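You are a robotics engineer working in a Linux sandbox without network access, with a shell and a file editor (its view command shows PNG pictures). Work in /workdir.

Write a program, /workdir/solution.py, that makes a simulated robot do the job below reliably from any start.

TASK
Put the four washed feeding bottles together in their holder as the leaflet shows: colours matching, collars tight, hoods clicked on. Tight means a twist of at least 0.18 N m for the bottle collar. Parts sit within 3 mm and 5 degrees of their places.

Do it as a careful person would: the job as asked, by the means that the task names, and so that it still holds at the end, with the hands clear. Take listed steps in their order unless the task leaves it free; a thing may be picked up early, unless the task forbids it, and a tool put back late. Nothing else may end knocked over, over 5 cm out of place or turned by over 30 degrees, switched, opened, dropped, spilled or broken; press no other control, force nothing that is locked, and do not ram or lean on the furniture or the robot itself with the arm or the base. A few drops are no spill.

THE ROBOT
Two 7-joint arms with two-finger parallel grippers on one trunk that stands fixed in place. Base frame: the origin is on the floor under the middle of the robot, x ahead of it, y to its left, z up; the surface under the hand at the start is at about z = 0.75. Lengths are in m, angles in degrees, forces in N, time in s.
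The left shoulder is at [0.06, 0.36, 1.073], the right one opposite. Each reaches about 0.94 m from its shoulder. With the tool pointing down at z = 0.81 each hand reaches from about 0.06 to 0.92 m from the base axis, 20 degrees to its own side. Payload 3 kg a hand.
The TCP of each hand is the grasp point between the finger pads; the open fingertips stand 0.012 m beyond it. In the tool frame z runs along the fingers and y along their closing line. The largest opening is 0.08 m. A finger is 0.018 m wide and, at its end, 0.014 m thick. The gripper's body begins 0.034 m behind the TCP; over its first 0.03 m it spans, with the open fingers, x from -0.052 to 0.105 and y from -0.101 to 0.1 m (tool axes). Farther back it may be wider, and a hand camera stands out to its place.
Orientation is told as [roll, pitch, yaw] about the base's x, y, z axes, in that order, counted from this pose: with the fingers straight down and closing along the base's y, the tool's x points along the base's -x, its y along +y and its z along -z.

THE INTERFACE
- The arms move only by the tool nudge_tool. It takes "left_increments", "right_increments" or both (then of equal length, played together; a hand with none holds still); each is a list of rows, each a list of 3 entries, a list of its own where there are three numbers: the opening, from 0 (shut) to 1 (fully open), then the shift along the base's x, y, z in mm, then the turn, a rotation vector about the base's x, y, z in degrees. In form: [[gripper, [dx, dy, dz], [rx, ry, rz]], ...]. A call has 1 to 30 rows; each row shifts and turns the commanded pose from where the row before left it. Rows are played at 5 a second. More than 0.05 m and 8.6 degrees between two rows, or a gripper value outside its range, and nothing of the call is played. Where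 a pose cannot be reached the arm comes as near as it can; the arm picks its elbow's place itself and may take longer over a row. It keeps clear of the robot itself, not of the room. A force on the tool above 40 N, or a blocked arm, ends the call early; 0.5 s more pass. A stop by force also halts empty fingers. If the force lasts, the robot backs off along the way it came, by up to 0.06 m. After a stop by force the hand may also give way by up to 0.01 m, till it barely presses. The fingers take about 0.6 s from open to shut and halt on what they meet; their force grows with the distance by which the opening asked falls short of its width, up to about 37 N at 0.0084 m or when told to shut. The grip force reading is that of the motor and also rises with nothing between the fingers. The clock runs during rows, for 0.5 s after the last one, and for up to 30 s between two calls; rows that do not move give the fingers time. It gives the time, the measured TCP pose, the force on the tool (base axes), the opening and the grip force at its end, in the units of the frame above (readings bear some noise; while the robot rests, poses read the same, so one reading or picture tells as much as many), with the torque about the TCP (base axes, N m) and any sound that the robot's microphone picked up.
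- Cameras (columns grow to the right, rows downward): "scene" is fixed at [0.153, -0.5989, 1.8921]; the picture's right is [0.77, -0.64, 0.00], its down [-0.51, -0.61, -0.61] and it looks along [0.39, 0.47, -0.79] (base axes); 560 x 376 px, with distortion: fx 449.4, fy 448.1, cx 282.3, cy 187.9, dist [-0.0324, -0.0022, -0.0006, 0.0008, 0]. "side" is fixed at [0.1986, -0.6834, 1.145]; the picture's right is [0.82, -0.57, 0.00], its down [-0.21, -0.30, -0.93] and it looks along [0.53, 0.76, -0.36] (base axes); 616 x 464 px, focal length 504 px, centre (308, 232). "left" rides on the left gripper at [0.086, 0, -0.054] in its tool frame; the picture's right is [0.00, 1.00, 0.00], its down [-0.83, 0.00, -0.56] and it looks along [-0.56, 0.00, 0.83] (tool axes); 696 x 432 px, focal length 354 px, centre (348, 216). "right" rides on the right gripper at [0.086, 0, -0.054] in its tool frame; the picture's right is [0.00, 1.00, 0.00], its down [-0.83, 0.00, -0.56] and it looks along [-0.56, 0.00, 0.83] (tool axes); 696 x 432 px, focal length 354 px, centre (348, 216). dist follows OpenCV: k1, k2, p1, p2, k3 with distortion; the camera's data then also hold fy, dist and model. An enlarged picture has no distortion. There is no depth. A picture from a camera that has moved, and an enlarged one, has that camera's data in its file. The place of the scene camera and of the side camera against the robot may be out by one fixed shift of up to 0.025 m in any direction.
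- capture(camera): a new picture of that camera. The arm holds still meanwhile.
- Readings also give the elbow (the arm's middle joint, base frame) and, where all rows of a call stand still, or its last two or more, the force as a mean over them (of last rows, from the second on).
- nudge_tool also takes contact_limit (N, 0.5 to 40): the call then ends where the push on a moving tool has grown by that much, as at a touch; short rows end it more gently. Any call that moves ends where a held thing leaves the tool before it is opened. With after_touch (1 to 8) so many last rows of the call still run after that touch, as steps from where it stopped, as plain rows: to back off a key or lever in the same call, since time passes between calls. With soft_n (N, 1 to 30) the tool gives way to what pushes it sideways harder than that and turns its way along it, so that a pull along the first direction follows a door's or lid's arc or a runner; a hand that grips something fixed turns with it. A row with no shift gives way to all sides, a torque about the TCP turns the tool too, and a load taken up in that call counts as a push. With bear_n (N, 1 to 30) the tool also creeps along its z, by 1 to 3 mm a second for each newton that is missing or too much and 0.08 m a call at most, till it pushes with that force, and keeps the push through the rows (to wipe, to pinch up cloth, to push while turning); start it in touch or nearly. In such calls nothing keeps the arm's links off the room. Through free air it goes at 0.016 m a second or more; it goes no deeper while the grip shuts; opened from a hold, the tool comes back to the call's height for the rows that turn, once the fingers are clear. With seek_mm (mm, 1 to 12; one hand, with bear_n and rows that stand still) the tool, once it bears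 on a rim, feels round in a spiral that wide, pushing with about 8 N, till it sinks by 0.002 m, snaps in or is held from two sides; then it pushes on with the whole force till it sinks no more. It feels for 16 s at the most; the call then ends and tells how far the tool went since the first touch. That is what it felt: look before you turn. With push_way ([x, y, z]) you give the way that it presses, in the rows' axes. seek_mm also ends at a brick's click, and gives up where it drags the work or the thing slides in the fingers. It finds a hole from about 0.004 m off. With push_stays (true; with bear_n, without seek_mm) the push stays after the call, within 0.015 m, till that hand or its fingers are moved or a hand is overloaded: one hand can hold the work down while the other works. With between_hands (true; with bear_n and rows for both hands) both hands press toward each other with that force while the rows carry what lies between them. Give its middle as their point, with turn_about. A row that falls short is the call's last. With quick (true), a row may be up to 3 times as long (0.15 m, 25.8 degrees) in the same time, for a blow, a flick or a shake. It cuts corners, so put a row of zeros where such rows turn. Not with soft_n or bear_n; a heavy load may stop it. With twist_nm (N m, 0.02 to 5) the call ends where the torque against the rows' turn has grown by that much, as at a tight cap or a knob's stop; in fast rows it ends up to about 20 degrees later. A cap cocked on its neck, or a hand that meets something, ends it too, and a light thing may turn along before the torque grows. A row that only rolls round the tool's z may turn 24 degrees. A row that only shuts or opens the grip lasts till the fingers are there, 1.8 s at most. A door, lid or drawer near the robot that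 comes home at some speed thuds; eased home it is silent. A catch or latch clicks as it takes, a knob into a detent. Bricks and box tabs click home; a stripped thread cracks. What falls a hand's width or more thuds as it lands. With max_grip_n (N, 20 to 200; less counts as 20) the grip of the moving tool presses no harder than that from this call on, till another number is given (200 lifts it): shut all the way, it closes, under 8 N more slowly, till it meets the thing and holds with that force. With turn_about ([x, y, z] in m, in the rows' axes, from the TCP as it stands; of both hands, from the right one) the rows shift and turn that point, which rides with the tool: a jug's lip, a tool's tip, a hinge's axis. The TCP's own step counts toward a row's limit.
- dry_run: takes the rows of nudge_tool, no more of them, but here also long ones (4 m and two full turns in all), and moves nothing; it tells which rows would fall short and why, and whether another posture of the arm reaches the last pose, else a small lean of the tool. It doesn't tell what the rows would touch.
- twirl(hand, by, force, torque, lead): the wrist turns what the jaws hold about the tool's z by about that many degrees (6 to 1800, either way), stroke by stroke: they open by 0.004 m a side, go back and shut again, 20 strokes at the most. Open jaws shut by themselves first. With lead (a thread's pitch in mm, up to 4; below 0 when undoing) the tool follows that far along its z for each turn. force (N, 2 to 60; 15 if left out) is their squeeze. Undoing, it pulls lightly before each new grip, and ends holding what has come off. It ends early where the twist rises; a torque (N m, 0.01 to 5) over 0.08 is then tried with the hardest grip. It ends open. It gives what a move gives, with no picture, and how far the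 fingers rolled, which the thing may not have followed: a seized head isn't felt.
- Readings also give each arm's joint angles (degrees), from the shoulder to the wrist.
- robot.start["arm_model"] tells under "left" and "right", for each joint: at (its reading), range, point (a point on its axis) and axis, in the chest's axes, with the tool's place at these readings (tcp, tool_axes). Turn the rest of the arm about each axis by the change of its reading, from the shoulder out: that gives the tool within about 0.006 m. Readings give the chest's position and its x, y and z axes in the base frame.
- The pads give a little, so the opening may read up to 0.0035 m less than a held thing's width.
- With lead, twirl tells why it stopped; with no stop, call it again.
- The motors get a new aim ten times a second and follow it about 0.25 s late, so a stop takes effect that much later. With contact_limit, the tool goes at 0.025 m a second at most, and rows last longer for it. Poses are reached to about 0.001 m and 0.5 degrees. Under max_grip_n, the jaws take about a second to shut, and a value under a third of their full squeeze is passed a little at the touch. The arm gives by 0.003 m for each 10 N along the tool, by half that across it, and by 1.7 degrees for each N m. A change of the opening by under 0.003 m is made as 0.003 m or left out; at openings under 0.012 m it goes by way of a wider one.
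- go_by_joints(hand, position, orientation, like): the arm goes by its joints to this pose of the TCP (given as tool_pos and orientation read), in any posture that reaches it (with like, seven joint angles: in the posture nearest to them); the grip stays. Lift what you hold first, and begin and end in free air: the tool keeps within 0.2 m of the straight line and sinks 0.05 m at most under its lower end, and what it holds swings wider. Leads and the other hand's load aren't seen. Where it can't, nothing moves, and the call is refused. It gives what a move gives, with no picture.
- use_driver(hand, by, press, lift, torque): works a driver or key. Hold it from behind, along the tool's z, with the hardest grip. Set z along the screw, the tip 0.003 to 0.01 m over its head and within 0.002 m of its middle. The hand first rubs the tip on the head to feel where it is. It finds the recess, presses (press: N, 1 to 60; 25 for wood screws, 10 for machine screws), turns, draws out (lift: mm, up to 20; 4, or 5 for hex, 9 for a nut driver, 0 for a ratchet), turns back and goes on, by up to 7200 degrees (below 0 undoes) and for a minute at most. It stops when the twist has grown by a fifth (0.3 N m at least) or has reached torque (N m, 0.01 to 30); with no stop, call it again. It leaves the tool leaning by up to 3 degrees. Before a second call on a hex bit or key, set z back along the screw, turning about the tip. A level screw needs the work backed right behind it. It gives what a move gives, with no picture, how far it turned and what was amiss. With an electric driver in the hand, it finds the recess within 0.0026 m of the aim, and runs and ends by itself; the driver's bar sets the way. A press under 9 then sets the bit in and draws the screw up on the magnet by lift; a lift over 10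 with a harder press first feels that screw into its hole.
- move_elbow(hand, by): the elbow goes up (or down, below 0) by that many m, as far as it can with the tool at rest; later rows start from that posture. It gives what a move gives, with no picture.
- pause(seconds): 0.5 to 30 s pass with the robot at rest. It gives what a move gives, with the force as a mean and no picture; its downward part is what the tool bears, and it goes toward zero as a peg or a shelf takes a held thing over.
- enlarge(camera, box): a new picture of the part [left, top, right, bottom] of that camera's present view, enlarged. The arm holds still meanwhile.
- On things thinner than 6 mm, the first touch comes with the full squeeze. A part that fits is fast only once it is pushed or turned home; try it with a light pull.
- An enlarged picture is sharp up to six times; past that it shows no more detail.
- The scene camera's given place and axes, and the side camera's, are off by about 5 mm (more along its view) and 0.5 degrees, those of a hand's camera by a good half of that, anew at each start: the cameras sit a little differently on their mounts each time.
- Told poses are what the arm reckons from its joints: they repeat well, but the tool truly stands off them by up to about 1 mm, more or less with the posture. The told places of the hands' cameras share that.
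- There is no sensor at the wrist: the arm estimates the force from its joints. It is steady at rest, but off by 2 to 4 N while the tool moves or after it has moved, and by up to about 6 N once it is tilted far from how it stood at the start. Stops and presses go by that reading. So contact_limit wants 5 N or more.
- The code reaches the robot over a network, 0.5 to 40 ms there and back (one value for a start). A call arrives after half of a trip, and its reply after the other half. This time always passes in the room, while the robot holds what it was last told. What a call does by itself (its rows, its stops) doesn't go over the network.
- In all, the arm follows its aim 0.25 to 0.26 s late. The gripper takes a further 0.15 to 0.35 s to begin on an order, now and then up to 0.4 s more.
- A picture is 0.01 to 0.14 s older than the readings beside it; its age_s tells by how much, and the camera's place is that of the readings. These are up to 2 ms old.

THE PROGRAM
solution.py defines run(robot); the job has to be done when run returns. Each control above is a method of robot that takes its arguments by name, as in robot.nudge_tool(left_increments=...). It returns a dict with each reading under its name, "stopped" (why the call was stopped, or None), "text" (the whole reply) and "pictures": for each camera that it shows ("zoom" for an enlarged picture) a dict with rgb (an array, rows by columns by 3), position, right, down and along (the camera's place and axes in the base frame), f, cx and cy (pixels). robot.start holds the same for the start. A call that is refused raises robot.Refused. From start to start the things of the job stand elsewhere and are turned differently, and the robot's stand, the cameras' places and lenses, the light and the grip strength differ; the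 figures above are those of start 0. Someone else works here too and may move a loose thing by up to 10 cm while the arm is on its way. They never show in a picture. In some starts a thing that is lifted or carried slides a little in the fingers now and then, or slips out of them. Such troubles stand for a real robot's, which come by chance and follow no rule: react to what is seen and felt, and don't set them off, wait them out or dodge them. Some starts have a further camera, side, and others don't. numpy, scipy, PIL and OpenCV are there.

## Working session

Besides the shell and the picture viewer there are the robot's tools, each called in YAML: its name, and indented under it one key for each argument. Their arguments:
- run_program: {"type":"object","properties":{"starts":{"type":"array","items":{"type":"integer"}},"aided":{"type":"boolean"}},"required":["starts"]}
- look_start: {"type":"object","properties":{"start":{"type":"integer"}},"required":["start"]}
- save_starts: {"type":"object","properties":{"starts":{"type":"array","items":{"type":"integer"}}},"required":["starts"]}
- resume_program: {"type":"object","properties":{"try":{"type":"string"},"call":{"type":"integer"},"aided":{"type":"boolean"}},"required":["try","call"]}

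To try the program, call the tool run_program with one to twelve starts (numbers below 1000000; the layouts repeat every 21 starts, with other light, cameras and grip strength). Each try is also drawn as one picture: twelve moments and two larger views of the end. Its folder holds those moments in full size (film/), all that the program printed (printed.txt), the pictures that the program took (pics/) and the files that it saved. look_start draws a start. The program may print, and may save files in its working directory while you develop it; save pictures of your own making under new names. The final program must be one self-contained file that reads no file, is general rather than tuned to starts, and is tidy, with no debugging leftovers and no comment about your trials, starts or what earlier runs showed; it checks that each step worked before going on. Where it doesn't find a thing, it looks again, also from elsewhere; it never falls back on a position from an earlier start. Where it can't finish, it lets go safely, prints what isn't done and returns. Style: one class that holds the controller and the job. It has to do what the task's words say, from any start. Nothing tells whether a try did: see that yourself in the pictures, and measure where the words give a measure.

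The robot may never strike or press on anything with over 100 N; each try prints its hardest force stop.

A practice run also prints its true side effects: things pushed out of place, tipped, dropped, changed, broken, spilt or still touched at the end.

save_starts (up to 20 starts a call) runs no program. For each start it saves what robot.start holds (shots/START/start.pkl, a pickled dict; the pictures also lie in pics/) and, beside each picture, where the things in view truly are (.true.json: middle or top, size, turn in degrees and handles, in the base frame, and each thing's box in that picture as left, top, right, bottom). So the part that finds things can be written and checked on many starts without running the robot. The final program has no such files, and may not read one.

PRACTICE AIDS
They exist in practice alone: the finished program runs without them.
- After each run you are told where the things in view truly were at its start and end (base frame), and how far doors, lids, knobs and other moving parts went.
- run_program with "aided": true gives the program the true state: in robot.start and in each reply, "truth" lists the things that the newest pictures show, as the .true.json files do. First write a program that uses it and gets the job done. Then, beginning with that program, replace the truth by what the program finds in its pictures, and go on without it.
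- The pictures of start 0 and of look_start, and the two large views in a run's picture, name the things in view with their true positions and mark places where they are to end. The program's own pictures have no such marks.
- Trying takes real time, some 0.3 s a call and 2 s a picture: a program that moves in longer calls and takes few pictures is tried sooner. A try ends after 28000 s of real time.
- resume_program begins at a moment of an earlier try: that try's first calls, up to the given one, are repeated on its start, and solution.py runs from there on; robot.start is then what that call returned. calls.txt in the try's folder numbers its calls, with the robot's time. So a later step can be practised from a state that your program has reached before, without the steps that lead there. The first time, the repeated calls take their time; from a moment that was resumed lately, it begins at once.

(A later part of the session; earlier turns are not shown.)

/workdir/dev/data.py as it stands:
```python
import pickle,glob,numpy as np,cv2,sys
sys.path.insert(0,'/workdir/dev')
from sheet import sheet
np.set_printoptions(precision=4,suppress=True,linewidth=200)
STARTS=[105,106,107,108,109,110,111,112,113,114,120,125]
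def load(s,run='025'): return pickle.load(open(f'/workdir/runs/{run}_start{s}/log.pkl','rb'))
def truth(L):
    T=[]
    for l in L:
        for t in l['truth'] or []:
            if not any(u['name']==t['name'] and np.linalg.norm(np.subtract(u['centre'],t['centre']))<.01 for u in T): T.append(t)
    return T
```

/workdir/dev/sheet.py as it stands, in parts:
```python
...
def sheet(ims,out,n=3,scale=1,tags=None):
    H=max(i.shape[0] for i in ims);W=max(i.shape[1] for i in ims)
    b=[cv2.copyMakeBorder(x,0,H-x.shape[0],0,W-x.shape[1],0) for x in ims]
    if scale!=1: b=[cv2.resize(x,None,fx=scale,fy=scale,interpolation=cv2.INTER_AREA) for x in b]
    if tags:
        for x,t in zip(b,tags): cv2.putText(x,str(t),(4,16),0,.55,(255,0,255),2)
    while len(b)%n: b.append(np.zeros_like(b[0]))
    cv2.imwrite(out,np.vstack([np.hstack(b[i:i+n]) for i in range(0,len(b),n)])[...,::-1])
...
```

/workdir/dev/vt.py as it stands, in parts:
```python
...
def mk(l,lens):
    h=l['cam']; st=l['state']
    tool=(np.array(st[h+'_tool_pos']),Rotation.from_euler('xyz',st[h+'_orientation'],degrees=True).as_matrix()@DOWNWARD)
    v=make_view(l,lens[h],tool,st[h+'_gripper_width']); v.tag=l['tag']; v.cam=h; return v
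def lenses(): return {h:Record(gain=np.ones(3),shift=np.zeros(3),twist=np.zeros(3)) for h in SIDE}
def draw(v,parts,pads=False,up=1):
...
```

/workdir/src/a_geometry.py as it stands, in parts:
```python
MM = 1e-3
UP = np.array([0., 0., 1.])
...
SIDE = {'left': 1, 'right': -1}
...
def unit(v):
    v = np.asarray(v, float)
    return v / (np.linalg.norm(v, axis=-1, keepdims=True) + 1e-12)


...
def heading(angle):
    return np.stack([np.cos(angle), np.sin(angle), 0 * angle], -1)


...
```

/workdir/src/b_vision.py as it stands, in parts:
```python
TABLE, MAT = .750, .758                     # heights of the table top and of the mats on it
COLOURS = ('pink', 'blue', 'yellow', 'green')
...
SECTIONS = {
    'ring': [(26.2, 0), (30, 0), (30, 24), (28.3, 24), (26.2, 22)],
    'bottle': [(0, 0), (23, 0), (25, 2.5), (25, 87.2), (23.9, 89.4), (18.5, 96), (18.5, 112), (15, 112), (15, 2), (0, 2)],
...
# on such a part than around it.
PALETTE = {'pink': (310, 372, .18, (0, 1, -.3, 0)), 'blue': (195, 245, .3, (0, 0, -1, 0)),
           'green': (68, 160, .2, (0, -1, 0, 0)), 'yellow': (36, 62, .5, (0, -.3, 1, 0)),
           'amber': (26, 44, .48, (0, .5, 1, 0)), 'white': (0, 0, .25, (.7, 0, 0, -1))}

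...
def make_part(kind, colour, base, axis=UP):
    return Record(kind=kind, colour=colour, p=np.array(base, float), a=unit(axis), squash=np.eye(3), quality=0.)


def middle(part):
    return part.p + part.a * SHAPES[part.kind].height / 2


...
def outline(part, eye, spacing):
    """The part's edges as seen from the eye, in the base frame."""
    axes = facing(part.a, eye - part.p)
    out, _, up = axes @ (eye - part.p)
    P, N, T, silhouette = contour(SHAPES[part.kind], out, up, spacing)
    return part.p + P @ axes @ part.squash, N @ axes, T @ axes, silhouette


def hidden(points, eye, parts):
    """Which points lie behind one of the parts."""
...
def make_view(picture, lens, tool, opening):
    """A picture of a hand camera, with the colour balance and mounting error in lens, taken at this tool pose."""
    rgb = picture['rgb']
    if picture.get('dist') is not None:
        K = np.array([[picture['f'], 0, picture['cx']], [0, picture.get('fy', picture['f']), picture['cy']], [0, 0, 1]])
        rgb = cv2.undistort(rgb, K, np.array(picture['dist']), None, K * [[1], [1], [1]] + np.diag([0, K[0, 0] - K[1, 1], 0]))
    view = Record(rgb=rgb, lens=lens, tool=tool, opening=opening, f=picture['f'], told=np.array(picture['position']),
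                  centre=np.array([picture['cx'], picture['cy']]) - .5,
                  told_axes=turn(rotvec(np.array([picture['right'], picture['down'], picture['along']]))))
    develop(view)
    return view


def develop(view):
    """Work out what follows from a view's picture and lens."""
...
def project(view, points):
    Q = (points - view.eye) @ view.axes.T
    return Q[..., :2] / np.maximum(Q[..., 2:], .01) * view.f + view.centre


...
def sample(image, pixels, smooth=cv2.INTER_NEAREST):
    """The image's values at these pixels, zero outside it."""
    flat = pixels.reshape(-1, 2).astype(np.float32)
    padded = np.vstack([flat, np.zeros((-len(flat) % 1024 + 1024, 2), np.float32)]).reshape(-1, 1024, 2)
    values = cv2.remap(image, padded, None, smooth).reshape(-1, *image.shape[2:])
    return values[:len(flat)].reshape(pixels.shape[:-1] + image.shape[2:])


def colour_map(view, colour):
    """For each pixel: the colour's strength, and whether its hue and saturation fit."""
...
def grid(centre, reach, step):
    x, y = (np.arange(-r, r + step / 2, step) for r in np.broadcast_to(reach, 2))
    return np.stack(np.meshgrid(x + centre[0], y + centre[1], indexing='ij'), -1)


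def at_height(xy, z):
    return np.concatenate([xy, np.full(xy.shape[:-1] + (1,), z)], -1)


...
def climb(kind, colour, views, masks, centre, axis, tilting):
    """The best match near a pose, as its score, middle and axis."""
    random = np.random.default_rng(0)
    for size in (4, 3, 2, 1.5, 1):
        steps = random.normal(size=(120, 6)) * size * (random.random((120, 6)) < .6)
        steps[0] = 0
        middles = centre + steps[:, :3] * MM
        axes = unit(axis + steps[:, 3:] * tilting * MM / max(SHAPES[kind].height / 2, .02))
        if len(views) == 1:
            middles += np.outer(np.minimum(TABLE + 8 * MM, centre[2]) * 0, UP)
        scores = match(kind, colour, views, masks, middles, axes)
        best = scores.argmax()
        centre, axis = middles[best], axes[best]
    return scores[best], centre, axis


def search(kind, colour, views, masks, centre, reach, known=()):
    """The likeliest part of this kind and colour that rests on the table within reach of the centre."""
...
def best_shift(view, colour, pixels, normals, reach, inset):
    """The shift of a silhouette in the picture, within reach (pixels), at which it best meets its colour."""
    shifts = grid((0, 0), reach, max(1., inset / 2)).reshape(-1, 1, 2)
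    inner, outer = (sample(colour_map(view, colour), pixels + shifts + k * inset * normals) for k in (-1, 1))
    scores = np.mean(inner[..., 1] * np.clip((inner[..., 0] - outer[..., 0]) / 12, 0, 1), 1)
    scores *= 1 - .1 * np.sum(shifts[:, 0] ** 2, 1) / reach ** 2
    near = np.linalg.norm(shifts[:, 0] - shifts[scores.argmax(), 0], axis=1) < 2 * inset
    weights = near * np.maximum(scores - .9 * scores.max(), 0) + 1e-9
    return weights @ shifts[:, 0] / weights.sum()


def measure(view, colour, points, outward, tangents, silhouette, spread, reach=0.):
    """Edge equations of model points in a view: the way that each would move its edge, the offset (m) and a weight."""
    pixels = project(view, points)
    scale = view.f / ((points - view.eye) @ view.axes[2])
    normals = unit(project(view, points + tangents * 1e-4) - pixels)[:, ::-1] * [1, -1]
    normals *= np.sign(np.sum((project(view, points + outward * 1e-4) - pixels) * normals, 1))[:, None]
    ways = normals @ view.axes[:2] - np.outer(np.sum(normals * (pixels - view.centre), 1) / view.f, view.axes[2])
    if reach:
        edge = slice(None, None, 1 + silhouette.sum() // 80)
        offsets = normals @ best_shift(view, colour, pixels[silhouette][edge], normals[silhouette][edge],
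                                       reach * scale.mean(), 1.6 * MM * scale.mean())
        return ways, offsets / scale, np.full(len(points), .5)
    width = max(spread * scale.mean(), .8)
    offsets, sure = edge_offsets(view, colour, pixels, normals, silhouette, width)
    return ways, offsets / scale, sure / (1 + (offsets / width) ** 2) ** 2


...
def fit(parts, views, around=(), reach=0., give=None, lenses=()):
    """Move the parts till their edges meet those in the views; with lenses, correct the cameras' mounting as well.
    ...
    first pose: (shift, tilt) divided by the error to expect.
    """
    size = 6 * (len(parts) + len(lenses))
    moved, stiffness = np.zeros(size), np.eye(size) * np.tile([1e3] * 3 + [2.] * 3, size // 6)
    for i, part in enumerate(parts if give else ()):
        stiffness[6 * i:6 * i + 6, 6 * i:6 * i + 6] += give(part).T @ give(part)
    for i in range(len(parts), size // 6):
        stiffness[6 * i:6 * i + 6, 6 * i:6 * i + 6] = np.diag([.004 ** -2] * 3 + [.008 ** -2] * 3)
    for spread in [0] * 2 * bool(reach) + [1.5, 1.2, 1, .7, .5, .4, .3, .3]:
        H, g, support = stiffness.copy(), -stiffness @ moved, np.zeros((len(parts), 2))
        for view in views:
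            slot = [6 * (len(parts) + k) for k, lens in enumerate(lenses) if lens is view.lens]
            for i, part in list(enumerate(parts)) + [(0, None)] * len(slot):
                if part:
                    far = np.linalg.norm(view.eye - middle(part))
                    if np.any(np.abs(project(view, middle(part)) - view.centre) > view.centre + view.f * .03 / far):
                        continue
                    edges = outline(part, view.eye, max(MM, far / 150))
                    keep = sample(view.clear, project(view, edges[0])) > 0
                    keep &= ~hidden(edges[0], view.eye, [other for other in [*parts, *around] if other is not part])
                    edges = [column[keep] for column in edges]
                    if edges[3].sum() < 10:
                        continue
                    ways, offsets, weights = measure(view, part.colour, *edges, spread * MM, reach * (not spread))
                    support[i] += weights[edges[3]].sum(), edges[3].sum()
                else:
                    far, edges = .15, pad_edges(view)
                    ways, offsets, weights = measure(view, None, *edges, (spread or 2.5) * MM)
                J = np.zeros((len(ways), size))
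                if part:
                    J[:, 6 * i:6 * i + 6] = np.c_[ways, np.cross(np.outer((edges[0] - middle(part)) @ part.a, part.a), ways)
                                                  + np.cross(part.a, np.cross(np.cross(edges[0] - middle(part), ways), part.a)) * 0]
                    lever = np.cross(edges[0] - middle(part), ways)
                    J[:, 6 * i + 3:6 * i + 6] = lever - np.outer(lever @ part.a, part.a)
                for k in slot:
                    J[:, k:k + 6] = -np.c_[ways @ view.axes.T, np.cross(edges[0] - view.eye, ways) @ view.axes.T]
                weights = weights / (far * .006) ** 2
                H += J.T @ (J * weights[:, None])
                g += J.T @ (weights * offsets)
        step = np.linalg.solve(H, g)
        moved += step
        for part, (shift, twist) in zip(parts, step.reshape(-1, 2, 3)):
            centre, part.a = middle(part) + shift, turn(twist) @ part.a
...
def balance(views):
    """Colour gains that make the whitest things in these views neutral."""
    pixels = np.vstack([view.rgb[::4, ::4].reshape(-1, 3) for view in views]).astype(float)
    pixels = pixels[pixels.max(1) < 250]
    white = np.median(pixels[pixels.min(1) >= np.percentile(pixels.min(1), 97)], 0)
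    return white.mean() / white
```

View /tmp/m.png

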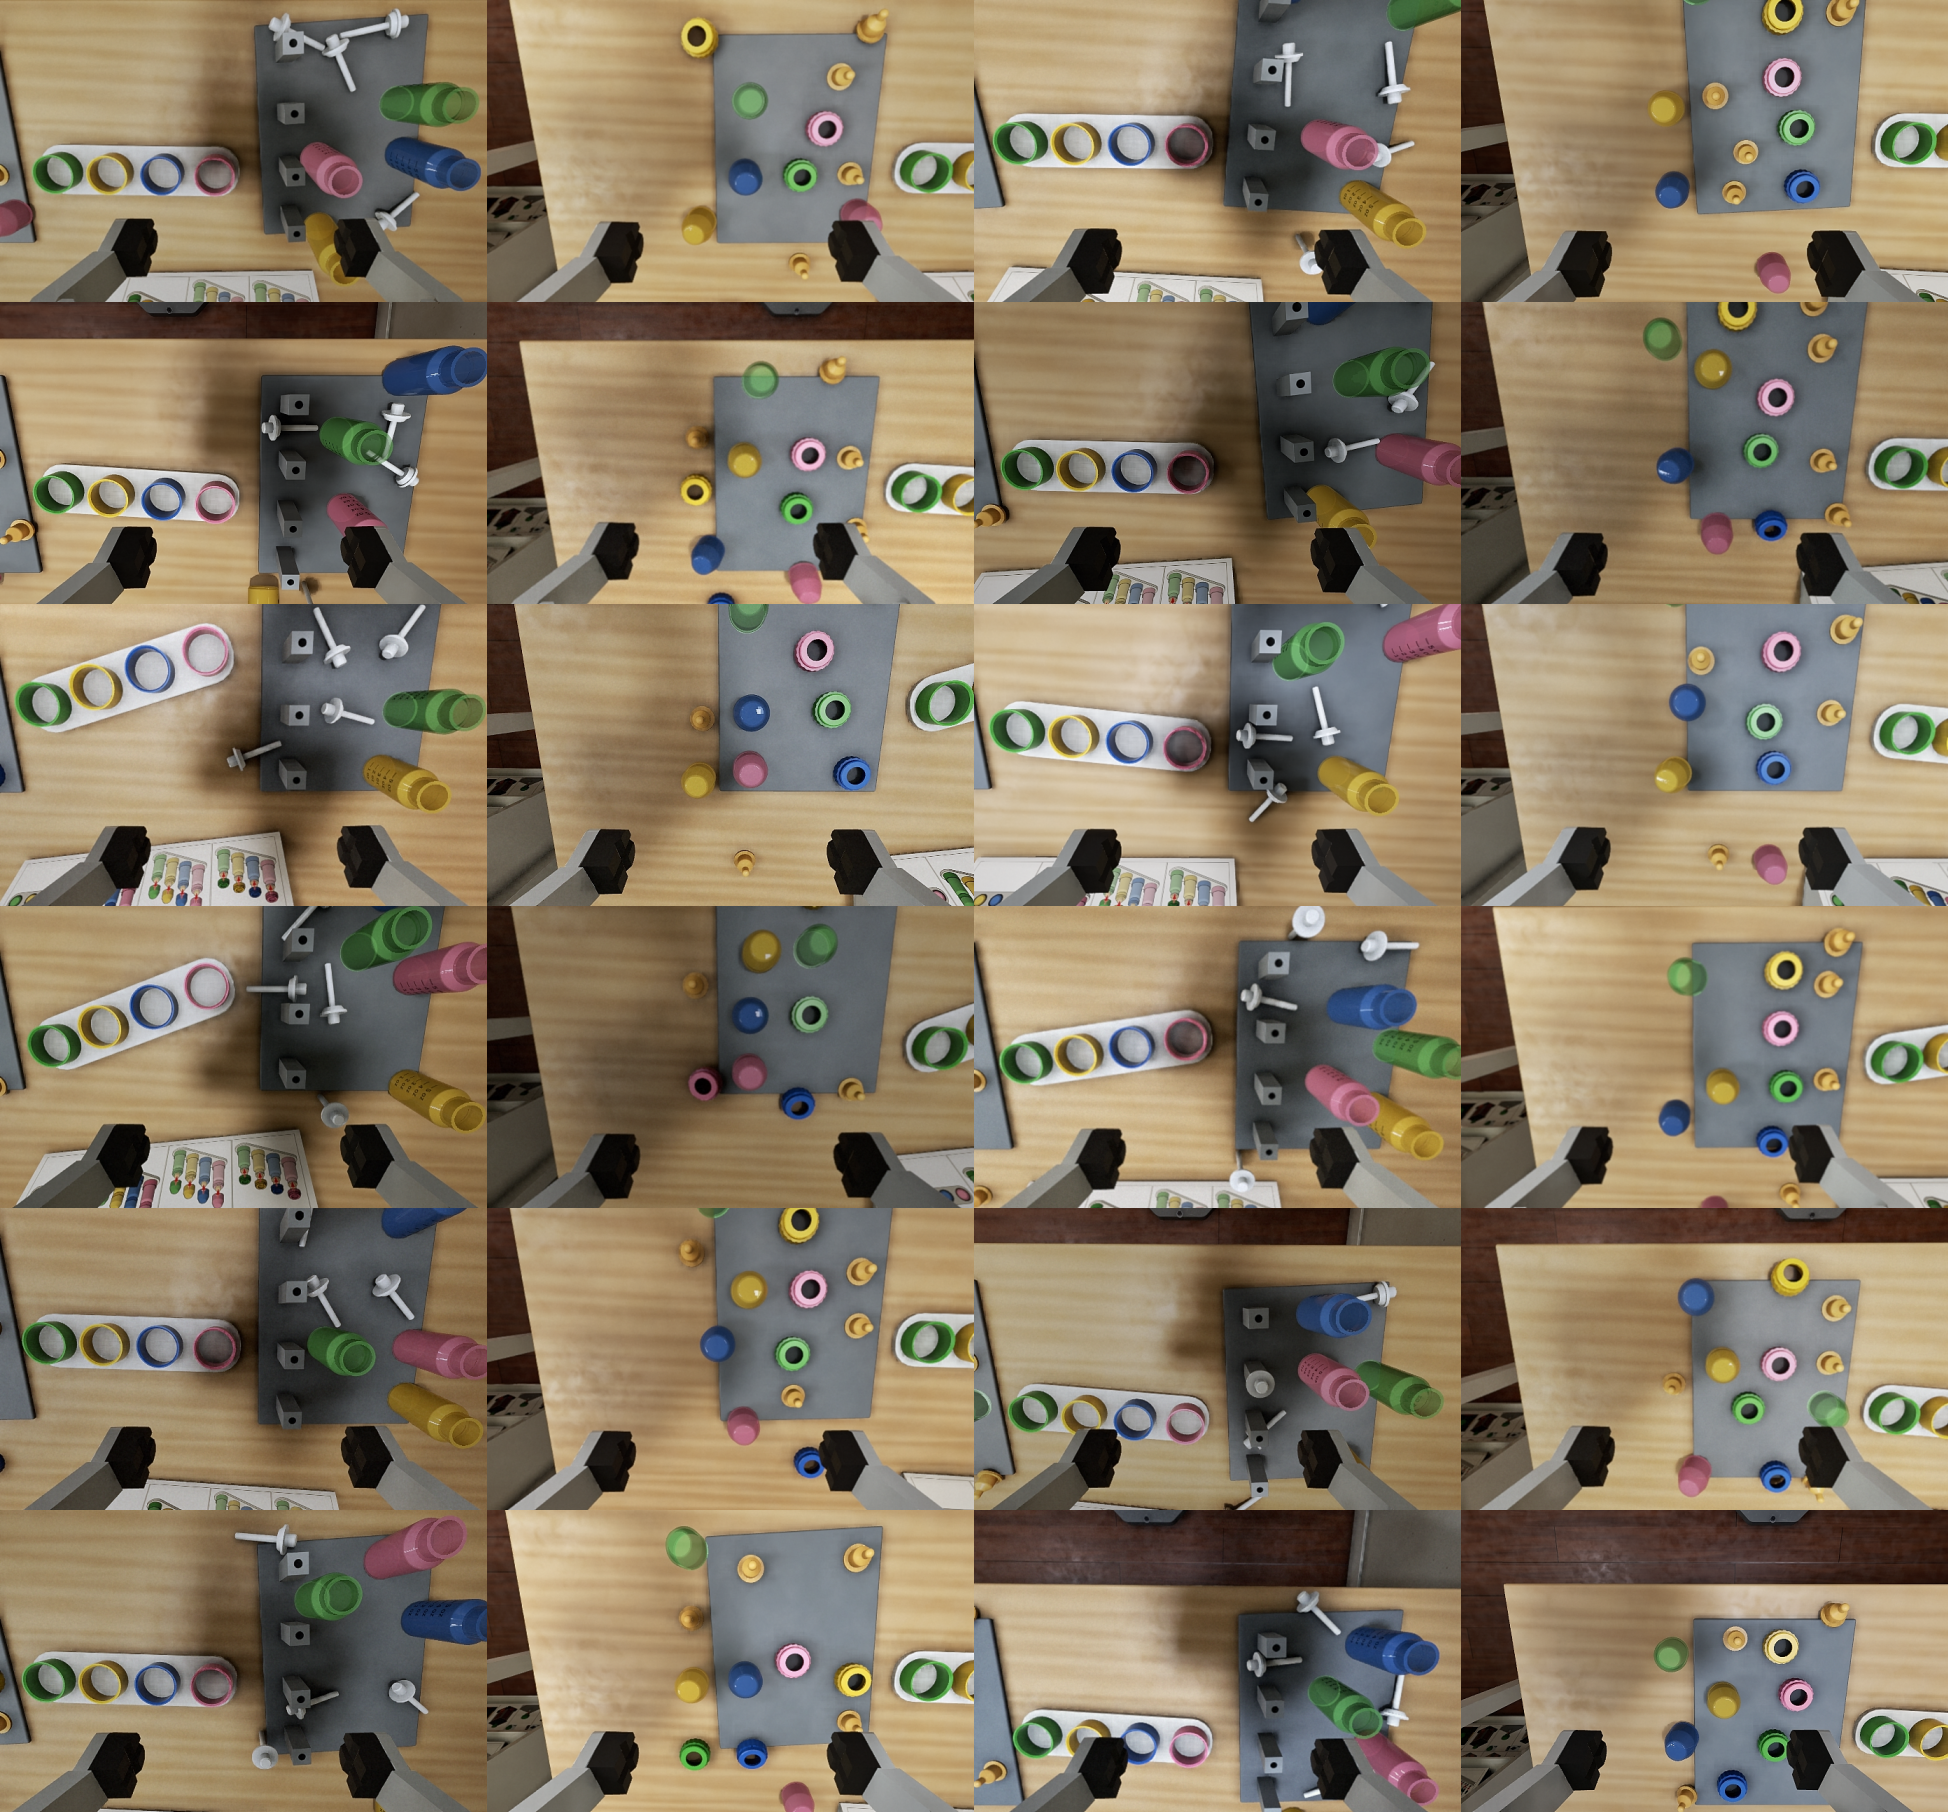

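```bash
cd /workdir && cat >> dev/vt.py <<'E'
KIND={'feeding bottle':'bottle','vent tube':'tube','rubber teat':'teat','bottle collar':'collar','bottle hood':'hood'}
def prep(s):
    L=load(s); lens=lenses(); V=[mk(l,lens) for l in L]
    S=[v for v in V if not v.tag.startswith('close')]
    for h in SIDE: lens[h].gain=balance([v for v in S if v.cam==h])
    for v in V: develop(v)
    return L,lens,V,S
def true_rings(L):
    t=[t for t in truth(L) if 'holder' in t['name']][0]
    return [make_part('ring',c,np.r_[t['centre'][:2],.76]+heading(np.radians(t['yaw']))*(k-1.5)*.078) for k,c in enumerate(COLOURS)]
E
cat > /tmp/t2.py <<'E'
exec(open('/workdir/dev/vt.py').read())
import collections
D=collections.defaultdict(list)
for s in STARTS:
  L,lens,V,S=prep(s)
  P=true_rings(L)
  for t in truth(L):
    if t['name'] in KIND and t['tilt']<2:
        k=KIND[t['name']]; P.append(make_part(k,None,np.array(t['centre'])-UP*SHAPES[k].height/2))
  for p in P:
    X=[]
    for v in S:
        E,N,T,sil=outline(p,v.eye,2*MM); k=sil&~hidden(E,v.eye,[o for o in P if o is not p])
        u=project(v,(E-N*(2 if p.kind in('ring','tube') else 4)*MM)[k]); u=u[sample(v.clear,u)>0]
        X.append(np.c_[sample(v.hsv,u),sample(v.lab,u)])
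    X=np.vstack(X); h=np.median(X[:,0]) 
    c='white' if p.kind=='tube' else 'amber' if p.kind=='teat' else p.colour or ('yellow' if h<62 else 'green' if h<170 else 'blue' if h<260 else 'pink')
    if c=='pink': X[:,0]=(X[:,0]+180)%360+180
    D[p.kind,c].append(X)
  D['wood',''].append(np.vstack([np.c_[sample(v.hsv,u),sample(v.lab,u)] for v in S for u in [project(v,at_height(grid(P[1].p+[-.12,0,0],.04,.01),.75).reshape(-1,3))] for u in [u[sample(v.clear,u)>0]]]))
for k in sorted(D):
    X=np.vstack(D[k]); print('%-20s'%str(k),len(D[k]),*[np.percentile(X[:,i]*f,[5,15,50,85,95]).round(0).astype(int) for i,f in((0,1),(1,100),(3,1),(4,1),(5,1))])
E
python3 /tmp/t2.py
```

```text
('bottle', 'blue')   12 [210 217 218 220 227] [15 36 60 67 72] [11 16 25 33 41] [0 2 4 6 7] [-33 -30 -22 -11  -3]
('bottle', 'green')  12 [ 80 104 111 125 151] [17 31 44 52 58] [18 23 35 48 55] [-30 -26 -19 -12  -5] [ 2 10 18 24 27]
('bottle', 'pink')   12 [334 339 346 351 362] [17 33 42 48 52] [23 28 38 51 58] [ 4 16 24 29 31] [-3 -1  2  5  8]
('bottle', 'yellow') 10 [37 39 42 45 48] [38 58 70 78 83] [27 33 45 57 65] [-1  1  4  6  7] [18 29 38 46 50]
('collar', 'blue')   9 [214 216 220 223 230] [23 42 66 79 88] [ 3 12 36 55 65] [ 1  3  7 11 13] [-48 -44 -34 -14  -2]
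('collar', 'pink')   11 [321 328 335 344 350] [16 21 34 48 61] [12 26 58 75 82] [ 8 17 25 33 36] [-8 -7 -4  2  4]
('hood', 'pink')     9 [336 341 349 361 373] [29 35 41 46 48] [25 30 41 54 60] [13 18 24 29 31] [-3  0  4 10 14]
('ring', 'blue')     12 [203 219 222 225 229] [ 2  6 36 59 69] [12 19 38 70 81] [ 0  0  3  7 10] [-39 -32 -15  -3   0]
('ring', 'green')    12 [ 59  94 107 117 149] [ 3  9 39 57 64] [18 27 48 70 81] [-37 -31 -17  -4  -1] [ 1  5 18 30 35]
('ring', 'pink')     12 [286 334 346 361 385] [ 2  9 34 47 52] [17 25 48 71 80] [ 1  4 18 28 32] [-5 -3  2  6 10]
('ring', 'yellow')   12 [37 39 45 51 94] [ 2  9 49 68 74] [28 38 62 80 86] [-6 -4  0  3  5] [ 1  6 29 47 53]
('teat', 'amber')    43 [32 34 37 42 44] [33 43 57 70 78] [26 35 57 71 78] [ 0  2  6 10 11] [16 26 35 42 44]
('tube', 'white')    9 [ 31  33  40 218 223] [ 2  3  8 30 43] [20 34 58 86 92] [-1  0  0  2  4] [-5 -4  4 12 19]
('wood', '')         12 [33 35 37 40 41] [23 26 33 40 47] [43 57 68 76 79] [1 1 3 4 6] [16 18 22 26 28]
numpy/_core/fromnumeric.py:3860: RuntimeWarning: Mean of empty slice.
  return _methods._mean(a, axis=axis, dtype=dtype,
numpy/_core/_methods.py:144: RuntimeWarning: invalid value encountered in divide
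  ret = ret.dtype.type(ret / rcount)
```

```bash
cd /workdir && python3 - <<'E'
s=open('src/b_vision.py').read()
def rep(a,b):
    global s
    assert s.count(a)==1,(a,s.count(a)); s=s.replace(a,b)
rep("""PALETTE = {'pink': (310, 372, .18, (0, 1, -.3, 0)), 'blue': (195, 245, .3, (0, 0, -1, 0)),
           'green': (68, 160, .2, (0, -1, 0, 0)), 'yellow': (36, 62, .5, (0, -.3, 1, 0)),
           'amber': (26, 44, .48, (0, .5, 1, 0)),""","""PALETTE = {'pink': (310, 376, .15, (0, 1, -.3, 0)), 'blue': (200, 250, .22, (0, 0, -1, 0)),
           'green': (68, 160, .17, (0, -1, 0, 0)), 'yellow': (35, 62, .4, (0, -.3, 1, 0)),
           'amber': (27, 46, .38, (0, .5, 1, 0)),""")
rep("""        steps[0] = 0
""","""        steps[0] = 0
        steps[:, 2] *= len(views) > 1
""")
rep("""        if len(views) == 1:
            middles += np.outer(np.minimum(TABLE + 8 * MM, centre[2]) * 0, UP)
""","")
rep("""                    J[:, 6 * i:6 * i + 6] = np.c_[ways, np.cross(np.outer((edges[0] - middle(part)) @ part.a, part.a), ways)
                                                  + np.cross(part.a, np.cross(np.cross(edges[0] - middle(part), ways), part.a)) * 0]
                    lever = np.cross(edges[0] - middle(part), ways)
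                    J[:, 6 * i + 3:6 * i + 6] = lever - np.outer(lever @ part.a, part.a)
""","""                    lever = np.cross(edges[0] - middle(part), ways)
                    J[:, 6 * i:6 * i + 6] = np.c_[ways, lever - np.outer(lever @ part.a, part.a)]
""")
rep("K * [[1], [1], [1]] + np.diag([0, K[0, 0] - K[1, 1], 0]))","K + np.diag([0, K[0, 0] - K[1, 1], 0]))")
rep("""    return weights @ shifts[:, 0] / weights.sum()
""","""    return weights @ shifts[:, 0] / weights.sum(), scores.max()
""")
rep("""        offsets = normals @ best_shift(view, colour, pixels[silhouette][edge], normals[silhouette][edge],
                                       reach * scale.mean(), 1.6 * MM * scale.mean())
        return ways, offsets / scale, np.full(len(points), .5)
""","""        shift, score = best_shift(view, colour, pixels[silhouette][edge], normals[silhouette][edge],
                                  reach * scale.mean(), 1.6 * MM * scale.mean())
        return ways, normals @ shift / scale, np.full(len(points), score ** 3)
""")
rep("for spread in [0] * 2 * bool(reach) + [1.5, 1.2, 1, .7, .5, .4, .3, .3]:","for coarse, spread in [(reach * k, 2.5) for k in (1, .6) if reach] + [(0, s) for s in (1.5, 1, .7, .5, .4, .3)]:")
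rep("spread * MM, reach * (not spread))","spread * MM, coarse)")
rep("*edges, (spread or 2.5) * MM)","*edges, spread * MM)")
rep("[(0, None)] * len(slot):","[(0, None)] * len(slot) * PADS:")
open('src/b_vision.py','w').write(s)
E
cat > /tmp/t.py <<'E'
exec(open('/workdir/dev/vt.py').read())
PADS=0
ims=[]
for s in STARTS:
    t=time.time(); L,lens,V,S=prep(s)
    rings=[search('ring',c,V[:1],[V[0].clear],(.65,.05),(.25,.35)) for c in COLOURS]
    sc=[round(r.score,2) for r in rings]
    fit(rings,S,reach=.009,give=lambda p:np.diag([0,0,1/.002,100,100,0]),lenses=list(lens.values()))
    hc=[t for t in truth(L) if 'holder' in t['name']][0]['centre']
    P=np.array([r.p for r in rings])
    print(s,np.array(sc),np.round([r.quality for r in rings],2),((P.mean(0)-hc)/MM+[0,0,7]).round(1),(np.linalg.norm(np.diff(P,axis=0),axis=1)/MM).round(1),*[(l.shift/MM).round(1) for l in lens.values()],*[(l.twist/MM).round(1) for l in lens.values()],'%.1f'%(time.time()-t))
    if s in(105,109): ims+=[draw(S[i],rings,True,3)[300:1000,:1000] for i in(1,8)]
sheet(ims,'/tmp/m.png',2,1)
E
python3 /tmp/t.py
```

```text
105 [0.8  0.66 0.79 0.72] [0.4  0.22 0.41 0.42] [-0.1 -0.3 -0.3] [80.  76.1 77.9] [-0.2 -1.8 -5.7] [-1.9 -0.6 -0.2] [-2.1 -2.3  2. ] [-2.3 -1.7  7.3] 1.4
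106 [0.79 0.78 0.8  0.79] [0.44 0.45 0.5  0.51] [-2.4  0.8 -0.2] [78.2 78.5 78.3] [-0.8 -2.   0.5] [-1.9 -3.7  2.5] [-3.5  2.9 -6.7] [-4.5  0.5 -3.5] 1.4
107 [0.8  0.71 0.78 0.76] [0.44 0.4  0.36 0.35] [ 1.3 -0.7 -0.5] [78.  78.3 78.4] [-2.6 -2.7 -2.3] [ 4.7 -3.8 -4.2] [-5.  -0.8  4.4] [-5.9 -9.4 -0.5] 1.2
108 [0.79 0.74 0.79 0.76] [0.5  0.48 0.5  0.5 ] [-0.2  1.1 -0.6] [78.2 78.1 78.4] [ 1.6 -1.5  0.1] [ 0.7 -3.3  0. ] [ 1.2 -6.3 -6.2] [-4.1  0.1 -3.3] 1.3
109 [0.71 0.79 0.8  0.78] [0.45 0.45 0.46 0.48] [-0.7  0.5 -0.2] [78.5 78.2 78.3] [-0.2  0.4 -1.5] [-0.5  0.8  0.6] [4.5 2.7 5.6] [ 1.1 -5.   0.6] 0.7
110 [0.8  0.78 0.8  0.77] [0.42 0.4  0.46 0.43] [-0.4 -0.5 -0.2] [78.2 78.  78.5] [-0.6 -0.6  0.6] [-1.8 -1.1 -0.3] [-0.5  5.5  0.3] [-1.4  5.  -3.6] 1.1
111 [0.8  0.8  0.7  0.79] [0.46 0.41 0.47 0.44] [-1.3 -0.6 -0. ] [78.5 77.9 78.2] [-0.5  3.6 -0.4] [-2.7 -1.7  3.4] [-0.6 -0.7  3.8] [-1.4 -1.5  2.3] 1.0
112 [0.8  0.76 0.8  0.79] [0.41 0.38 0.41 0.42] [ 1.   1.2 -0.7] [78.3 78.2 78.3] [-1.4 -2.4 -2.8] [ 2.4 -0.9 -8.2] [-8.1  6.3  3.4] [-3.9 -0.7 10.3] 1.2
113 [0.8  0.74 0.77 0.79] [0.51 0.44 0.5  0.49] [-0.9 -0.3 -0.4] [78.3 78.1 78.2] [-2.4  0.4 -3.1] [ 1.  -1.6 -1.9] [-2.2  0.4  5.1] [-2.4  1.9  1.4] 1.2
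114 [0.8  0.61 0.63 0.78] [0.33 0.3  0.43 0.37] [-0.9 -0.5 -0.3] [78.5 76.4 78.8] [ 7.  -2.8 -1.7] [-0.8  0.6 -1.2] [-8.7 -7.5 -6.1] [-4.2 -7.4 -3.4] 1.3
120 [0.8  0.74 0.8  0.73] [0.49 0.46 0.47 0.46] [-0.9  0.3 -0.5] [78.2 77.9 78.2] [ 0.6 -1.2  3.6] [-1.5 -0.9  0.8] [-5.1  0.5 -1.1] [-3.9 -1.6 -3.8] 1.2
125 [0.76 0.76 0.65 0.78] [0.49 0.43 0.51 0.51] [-0.3  0.7 -0.5] [78.1 78.3 78.2] [-1.6 -4.4 -3.4] [ 1.9 -1.4 -4.4] [ 1.1  1.1 -5.3] [-3.2  6.  -2.8] 1.2
```

View /tmp/m.png

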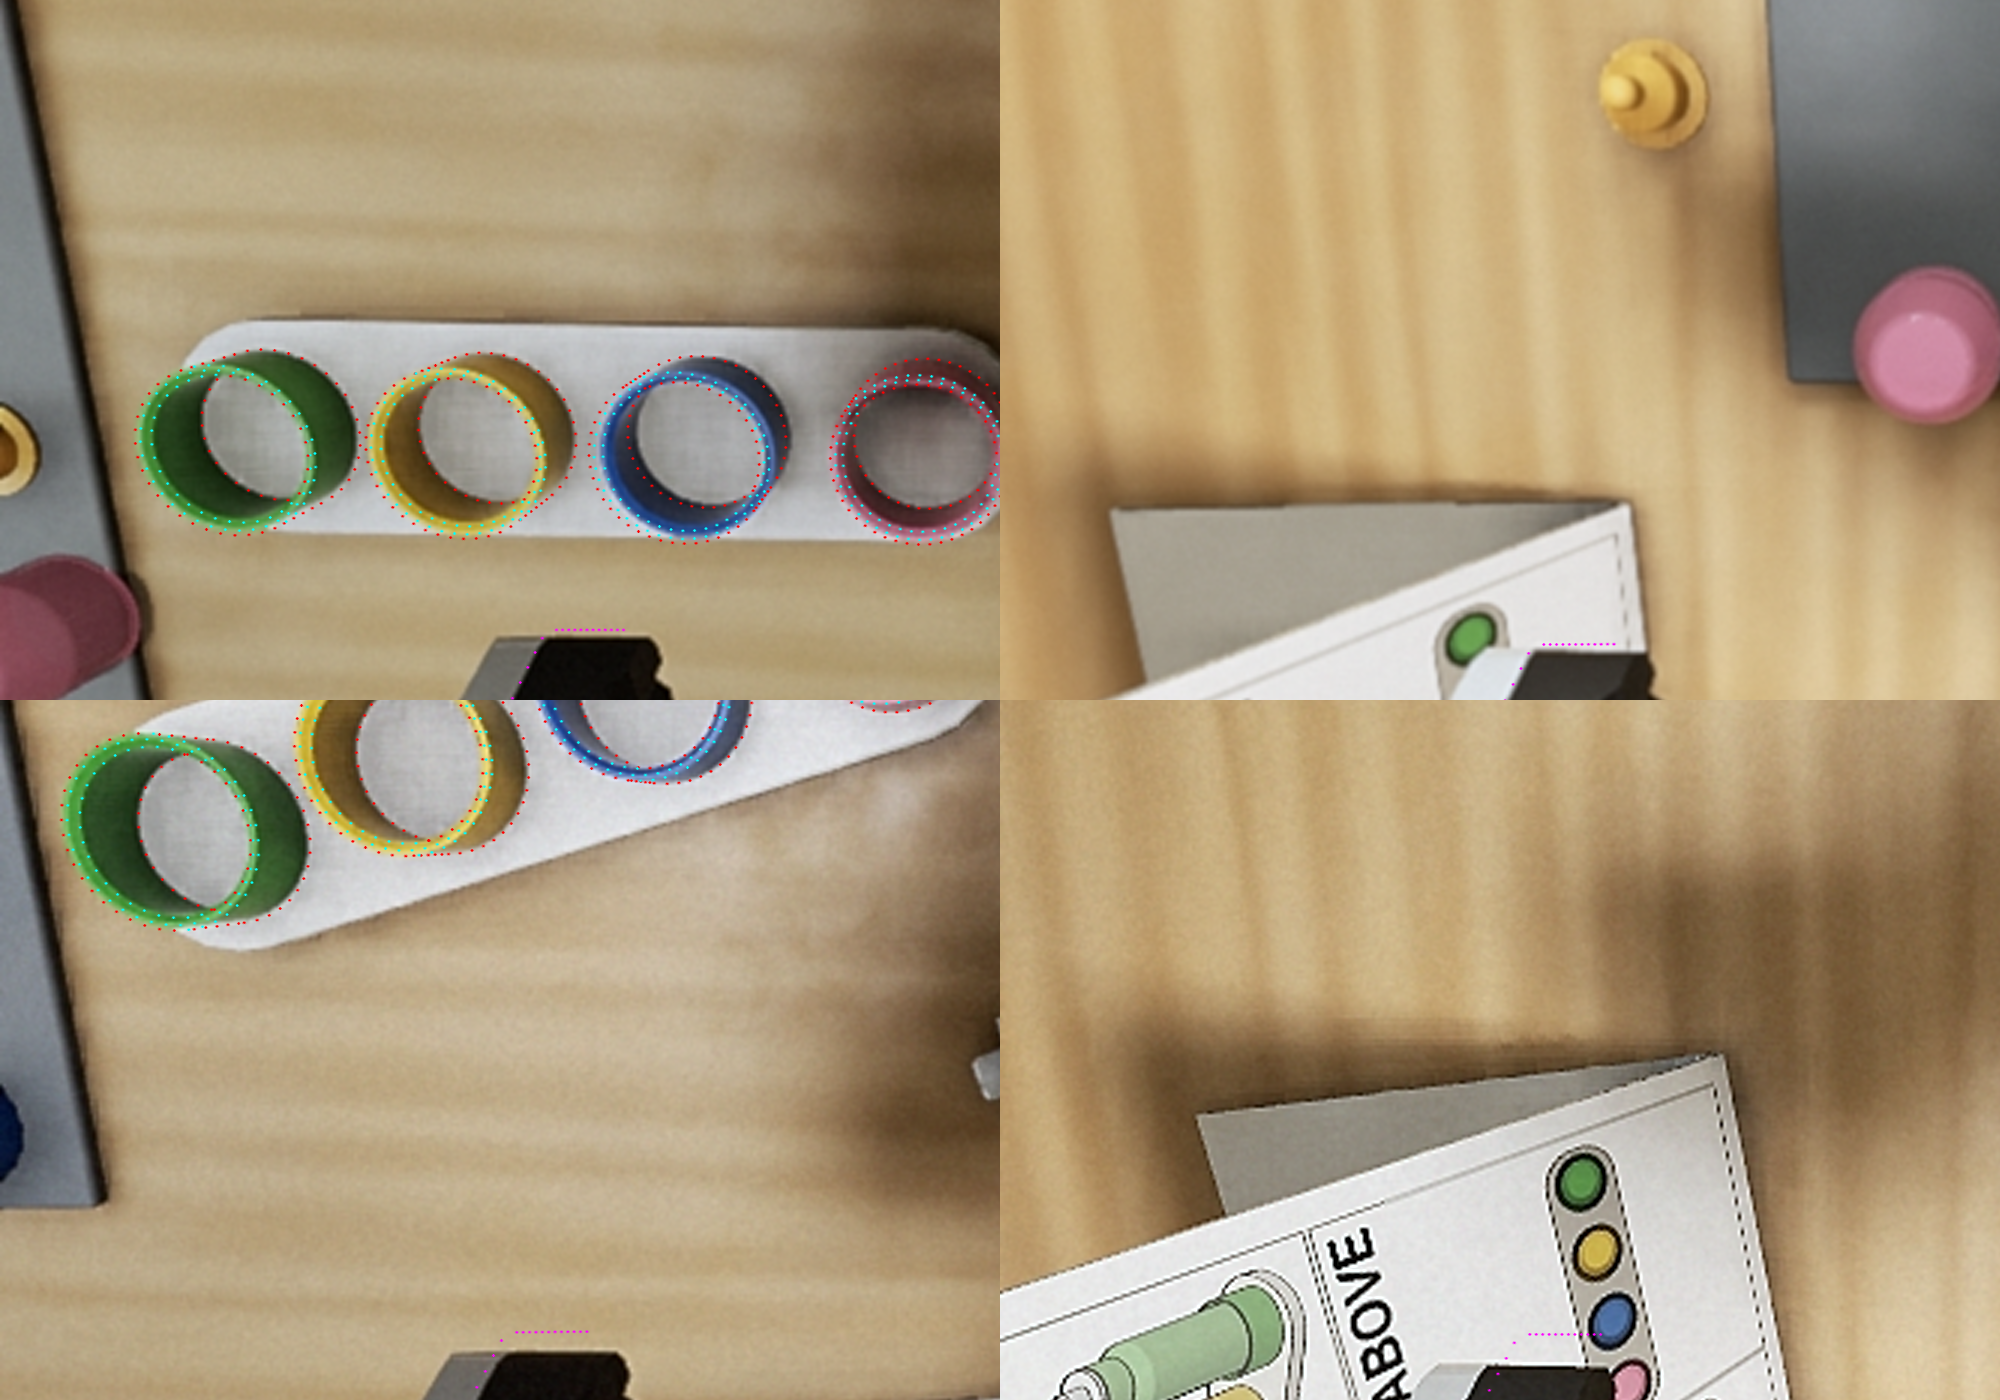

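```bash
cd /workdir && python3 - <<'E'
s=open('src/b_vision.py').read()
def rep(a,b):
    global s
    assert s.count(a)==1,(a,s.count(a)); s=s.replace(a,b)
rep("[(26.2, 0), (30, 0), (30, 24), (28.3, 24), (26.2, 22)]","[(26, 0), (29, 0), (29, 24), (26, 24)]")
s+='''

def leaflet_corners(x, y, yaw, width=.39, length=.33, lean=.96):
    """Corners of the leaflet's face, for rows of places of its lower edge."""
    foot, back, left = at_height(np.stack([x, y], -1), TABLE), heading(yaw), heading(yaw + np.pi / 2) * width / 2
    rise = length * (back * np.cos(lean) + UP * np.sin(lean))
    return np.stack([foot + left, foot - left, foot - left + rise, foot + left + rise], -2)


def paper_match(views, corners):
    """For rows of corners: how well white paper ends at the edges between them."""
    s = np.linspace(.04, .96, 12)[:, None, None, None]
    ahead = np.roll(corners, -1, -2) - corners
    edges, inward = corners + s * ahead, unit(np.roll(ahead, -1, -2))
    total = 0
    for view in views:
        image = np.dstack([colour_map(view, 'white'), view.clear.astype(np.float32)])
        inner, outer = (sample(image, project(view, edges + k * MM * inward)) for k in (4, -7))
        seen = inner[..., 2] * outer[..., 2]
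        total += np.sum(seen * (inner[..., 1] * np.clip((inner[..., 0] - outer[..., 0]) / 12, 0, 1) - .3), (0, 2))
    return total
'''
open('src/b_vision.py','w').write(s)
E
cat >> dev/vt.py <<'E'
PADS=0
def calib(s):
    L,lens,V,S=prep(s)
    rings=[search('ring',c,V[:1],[V[0].clear],(.65,.05),(.25,.35)) for c in COLOURS]
    fit(rings,S,reach=.009,give=lambda p:np.diag([0,0,1/.001,100,100,0]),lenses=list(lens.values()))
    for v in V: develop(v)
    return L,lens,V,S,rings
E
cat > /tmp/t.py <<'E'
exec(open('/workdir/dev/vt.py').read())
ims=[]
for s in STARTS:
    t=time.time(); L,lens,V,S,rings=calib(s)
    c=np.mean([r.p for r in rings],0)
    G=np.stack(np.meshgrid(c[0]+np.arange(.12,.28,.01),c[1]+np.arange(-.12,.12,.015),np.radians(np.arange(-21,22,3))),-1).reshape(-1,3)
    sc=paper_match(S,leaflet_corners(*G.T)); x=np.r_[G[sc.argmax()],.39,.33,.96]
    rng=np.random.default_rng(0)
    for k in (2,1.5,1,1,1,.7,.7,.5,.5,.3,.3):
        X=x+rng.normal(size=(150,6))*[.004,.006,.02,.01,.015,.03]*k*(rng.random((150,6))<.5); X[0]=x
        q=paper_match(S,np.array([leaflet_corners(*r) for r in X])); x=X[q.argmax()]
    print(s,np.round([r.quality for r in rings],2),x[:2]-c[:2],np.degrees(x[2]).round(1),x[3:5],np.degrees(x[5]).round(1),sc.max().round(),q.max().round(),'%.1f'%(time.time()-t))
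    if s in(105,109):
      for i in (0,5,10):
        im=draw(S[i],rings); cv2.polylines(im,[project(S[i],leaflet_corners(*x)).astype(np.int32)],True,(255,0,0)); ims.append(im)
sheet(ims,'/tmp/m.png',3,.9)
E
python3 /tmp/t.py
```

```text
105 [0.65 0.76 0.71 0.68] [0.1826 0.0662] 0.7 [0.417  0.2431] 61.1 34.0 99.0 2.0
106 [0.63 0.75 0.68 0.72] [0.2242 0.008 ] -3.7 [0.3856 0.2148] 60.7 46.0 85.0 2.0
107 [0.62 0.67 0.55 0.52] [ 0.2691 -0.045 ] 12.5 [0.3901 0.2302] 62.7 39.0 48.0 1.8
108 [0.65 0.68 0.65 0.67] [ 0.1695 -0.0136] 4.2 [0.3828 0.29  ] 62.1 48.0 84.0 1.8
109 [0.67 0.73 0.72 0.77] [0.2603 0.0095] 6.8 [0.416  0.1987] 60.8 48.0 119.0 1.5
110 [0.64 0.76 0.72 0.73] [ 0.2    -0.0198] 0.3 [0.4158 0.1894] 59.8 63.0 116.0 1.8
111 [0.5  0.74 0.74 0.66] [0.2009 0.0401] 6.1 [0.4116 0.2955] 60.4 48.0 99.0 1.6
112 [0.52 0.63 0.63 0.59] [0.2323 0.0535] -0.7 [0.4187 0.1782] 61.5 45.0 105.0 1.8
113 [0.62 0.75 0.73 0.7 ] [0.2404 0.1035] -4.5 [0.4145 0.226 ] 62.5 47.0 94.0 1.8
114 [0.56 0.64 0.68 0.66] [0.1884 0.0656] -7.3 [0.4153 0.1603] 59.2 38.0 77.0 1.8
120 [0.66 0.77 0.66 0.55] [0.2364 0.0242] -3.0 [0.3615 0.3414] 59.9 31.0 47.0 1.9
125 [0.67 0.73 0.69 0.64] [0.26 0.09] 15.0 [0.3792 0.3709] 56.9 24.0 29.0 2.0
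```

View /tmp/m.png

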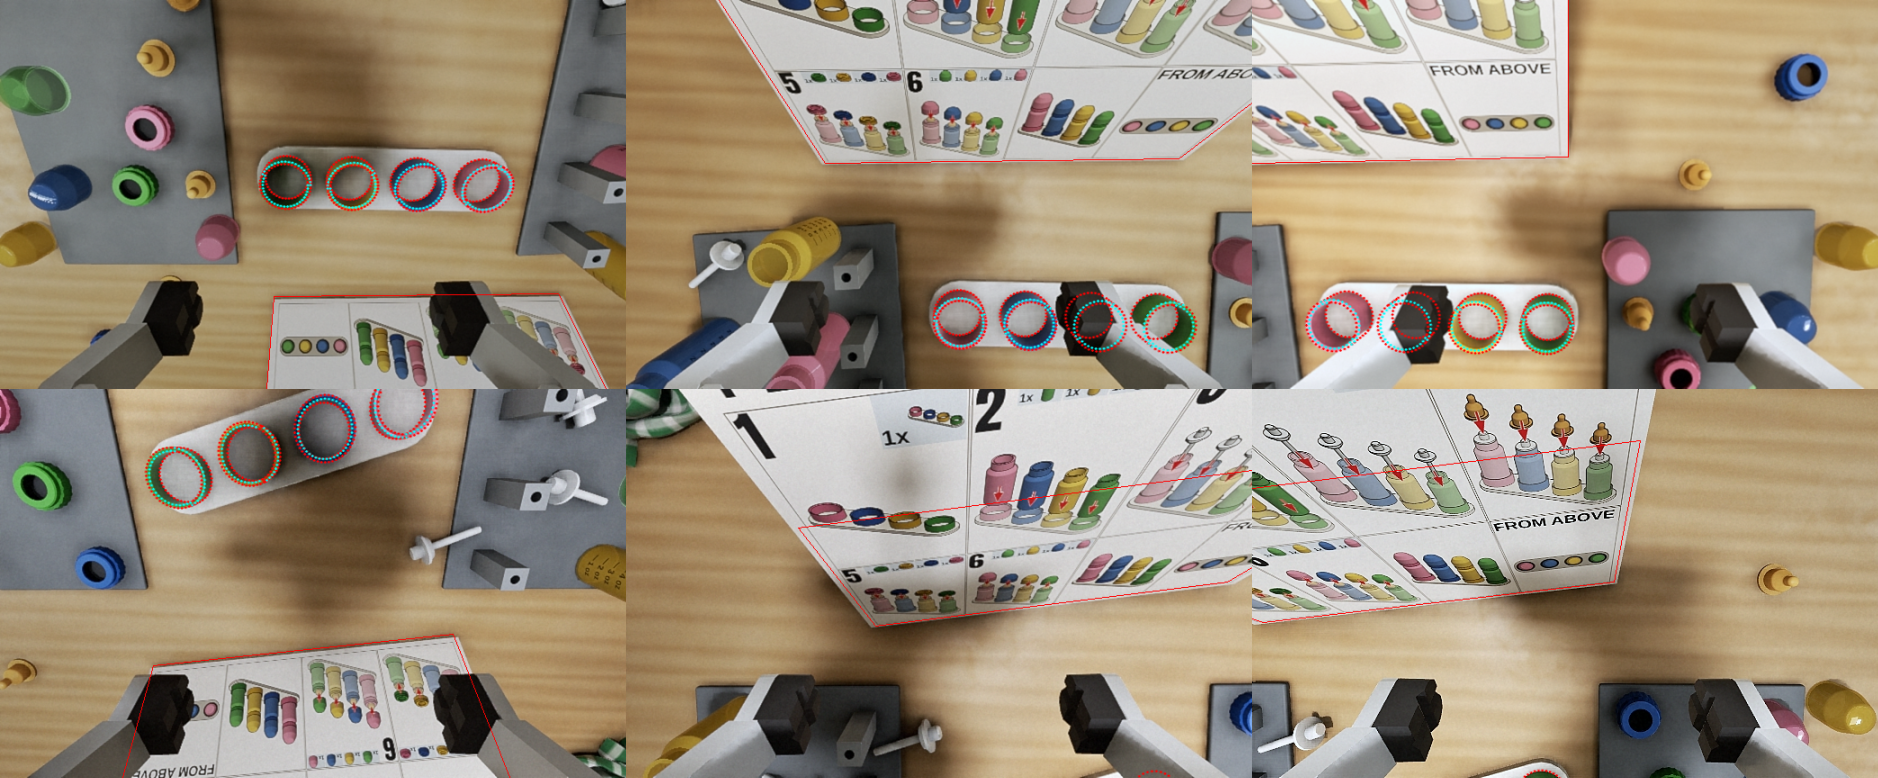

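```bash
cd /workdir && cat > /tmp/t.py <<'E'
exec(open('/workdir/dev/vt.py').read())
ims=[]
for s,x in ((0,(.1826,.0662,.7)),(4,(.2603,.0095,6.8)),(9,(.1884,.0656,-7.3)),(20,(.26,.09,15)),(2,(.2691,-.045,12.5)),(15,(.2364,.0242,-3))):
    st=pickle.load(open(f'shots/{s}/start.pkl','rb')); p=st['pictures']['scene']
    import json; T=json.load(open(glob.glob(f'shots/{s}/pics/*scene.true.json')[0])); T=T if isinstance(T,list) else T.get('things')
    c=[t for t in T if 'holder' in t['name']][0]['centre']
    v=make_view(p,lenses()['left'],(np.array([0,0,5.]),np.eye(3)),.08); im=v.rgb.copy()
    im=cv2.resize(im,None,fx=2,fy=2,interpolation=cv2.INTER_CUBIC)
    cv2.polylines(im,[(2*project(v,leaflet_corners(c[0]+x[0],c[1]+x[1],np.radians(x[2]),.416,.30,np.radians(60)))).astype(np.int32)],True,(255,0,0)); ims.append(im[:600,100:1050])
sheet(ims,'/tmp/m.png',2,1)
E
python3 /tmp/t.py
```

```text
(no output)
```

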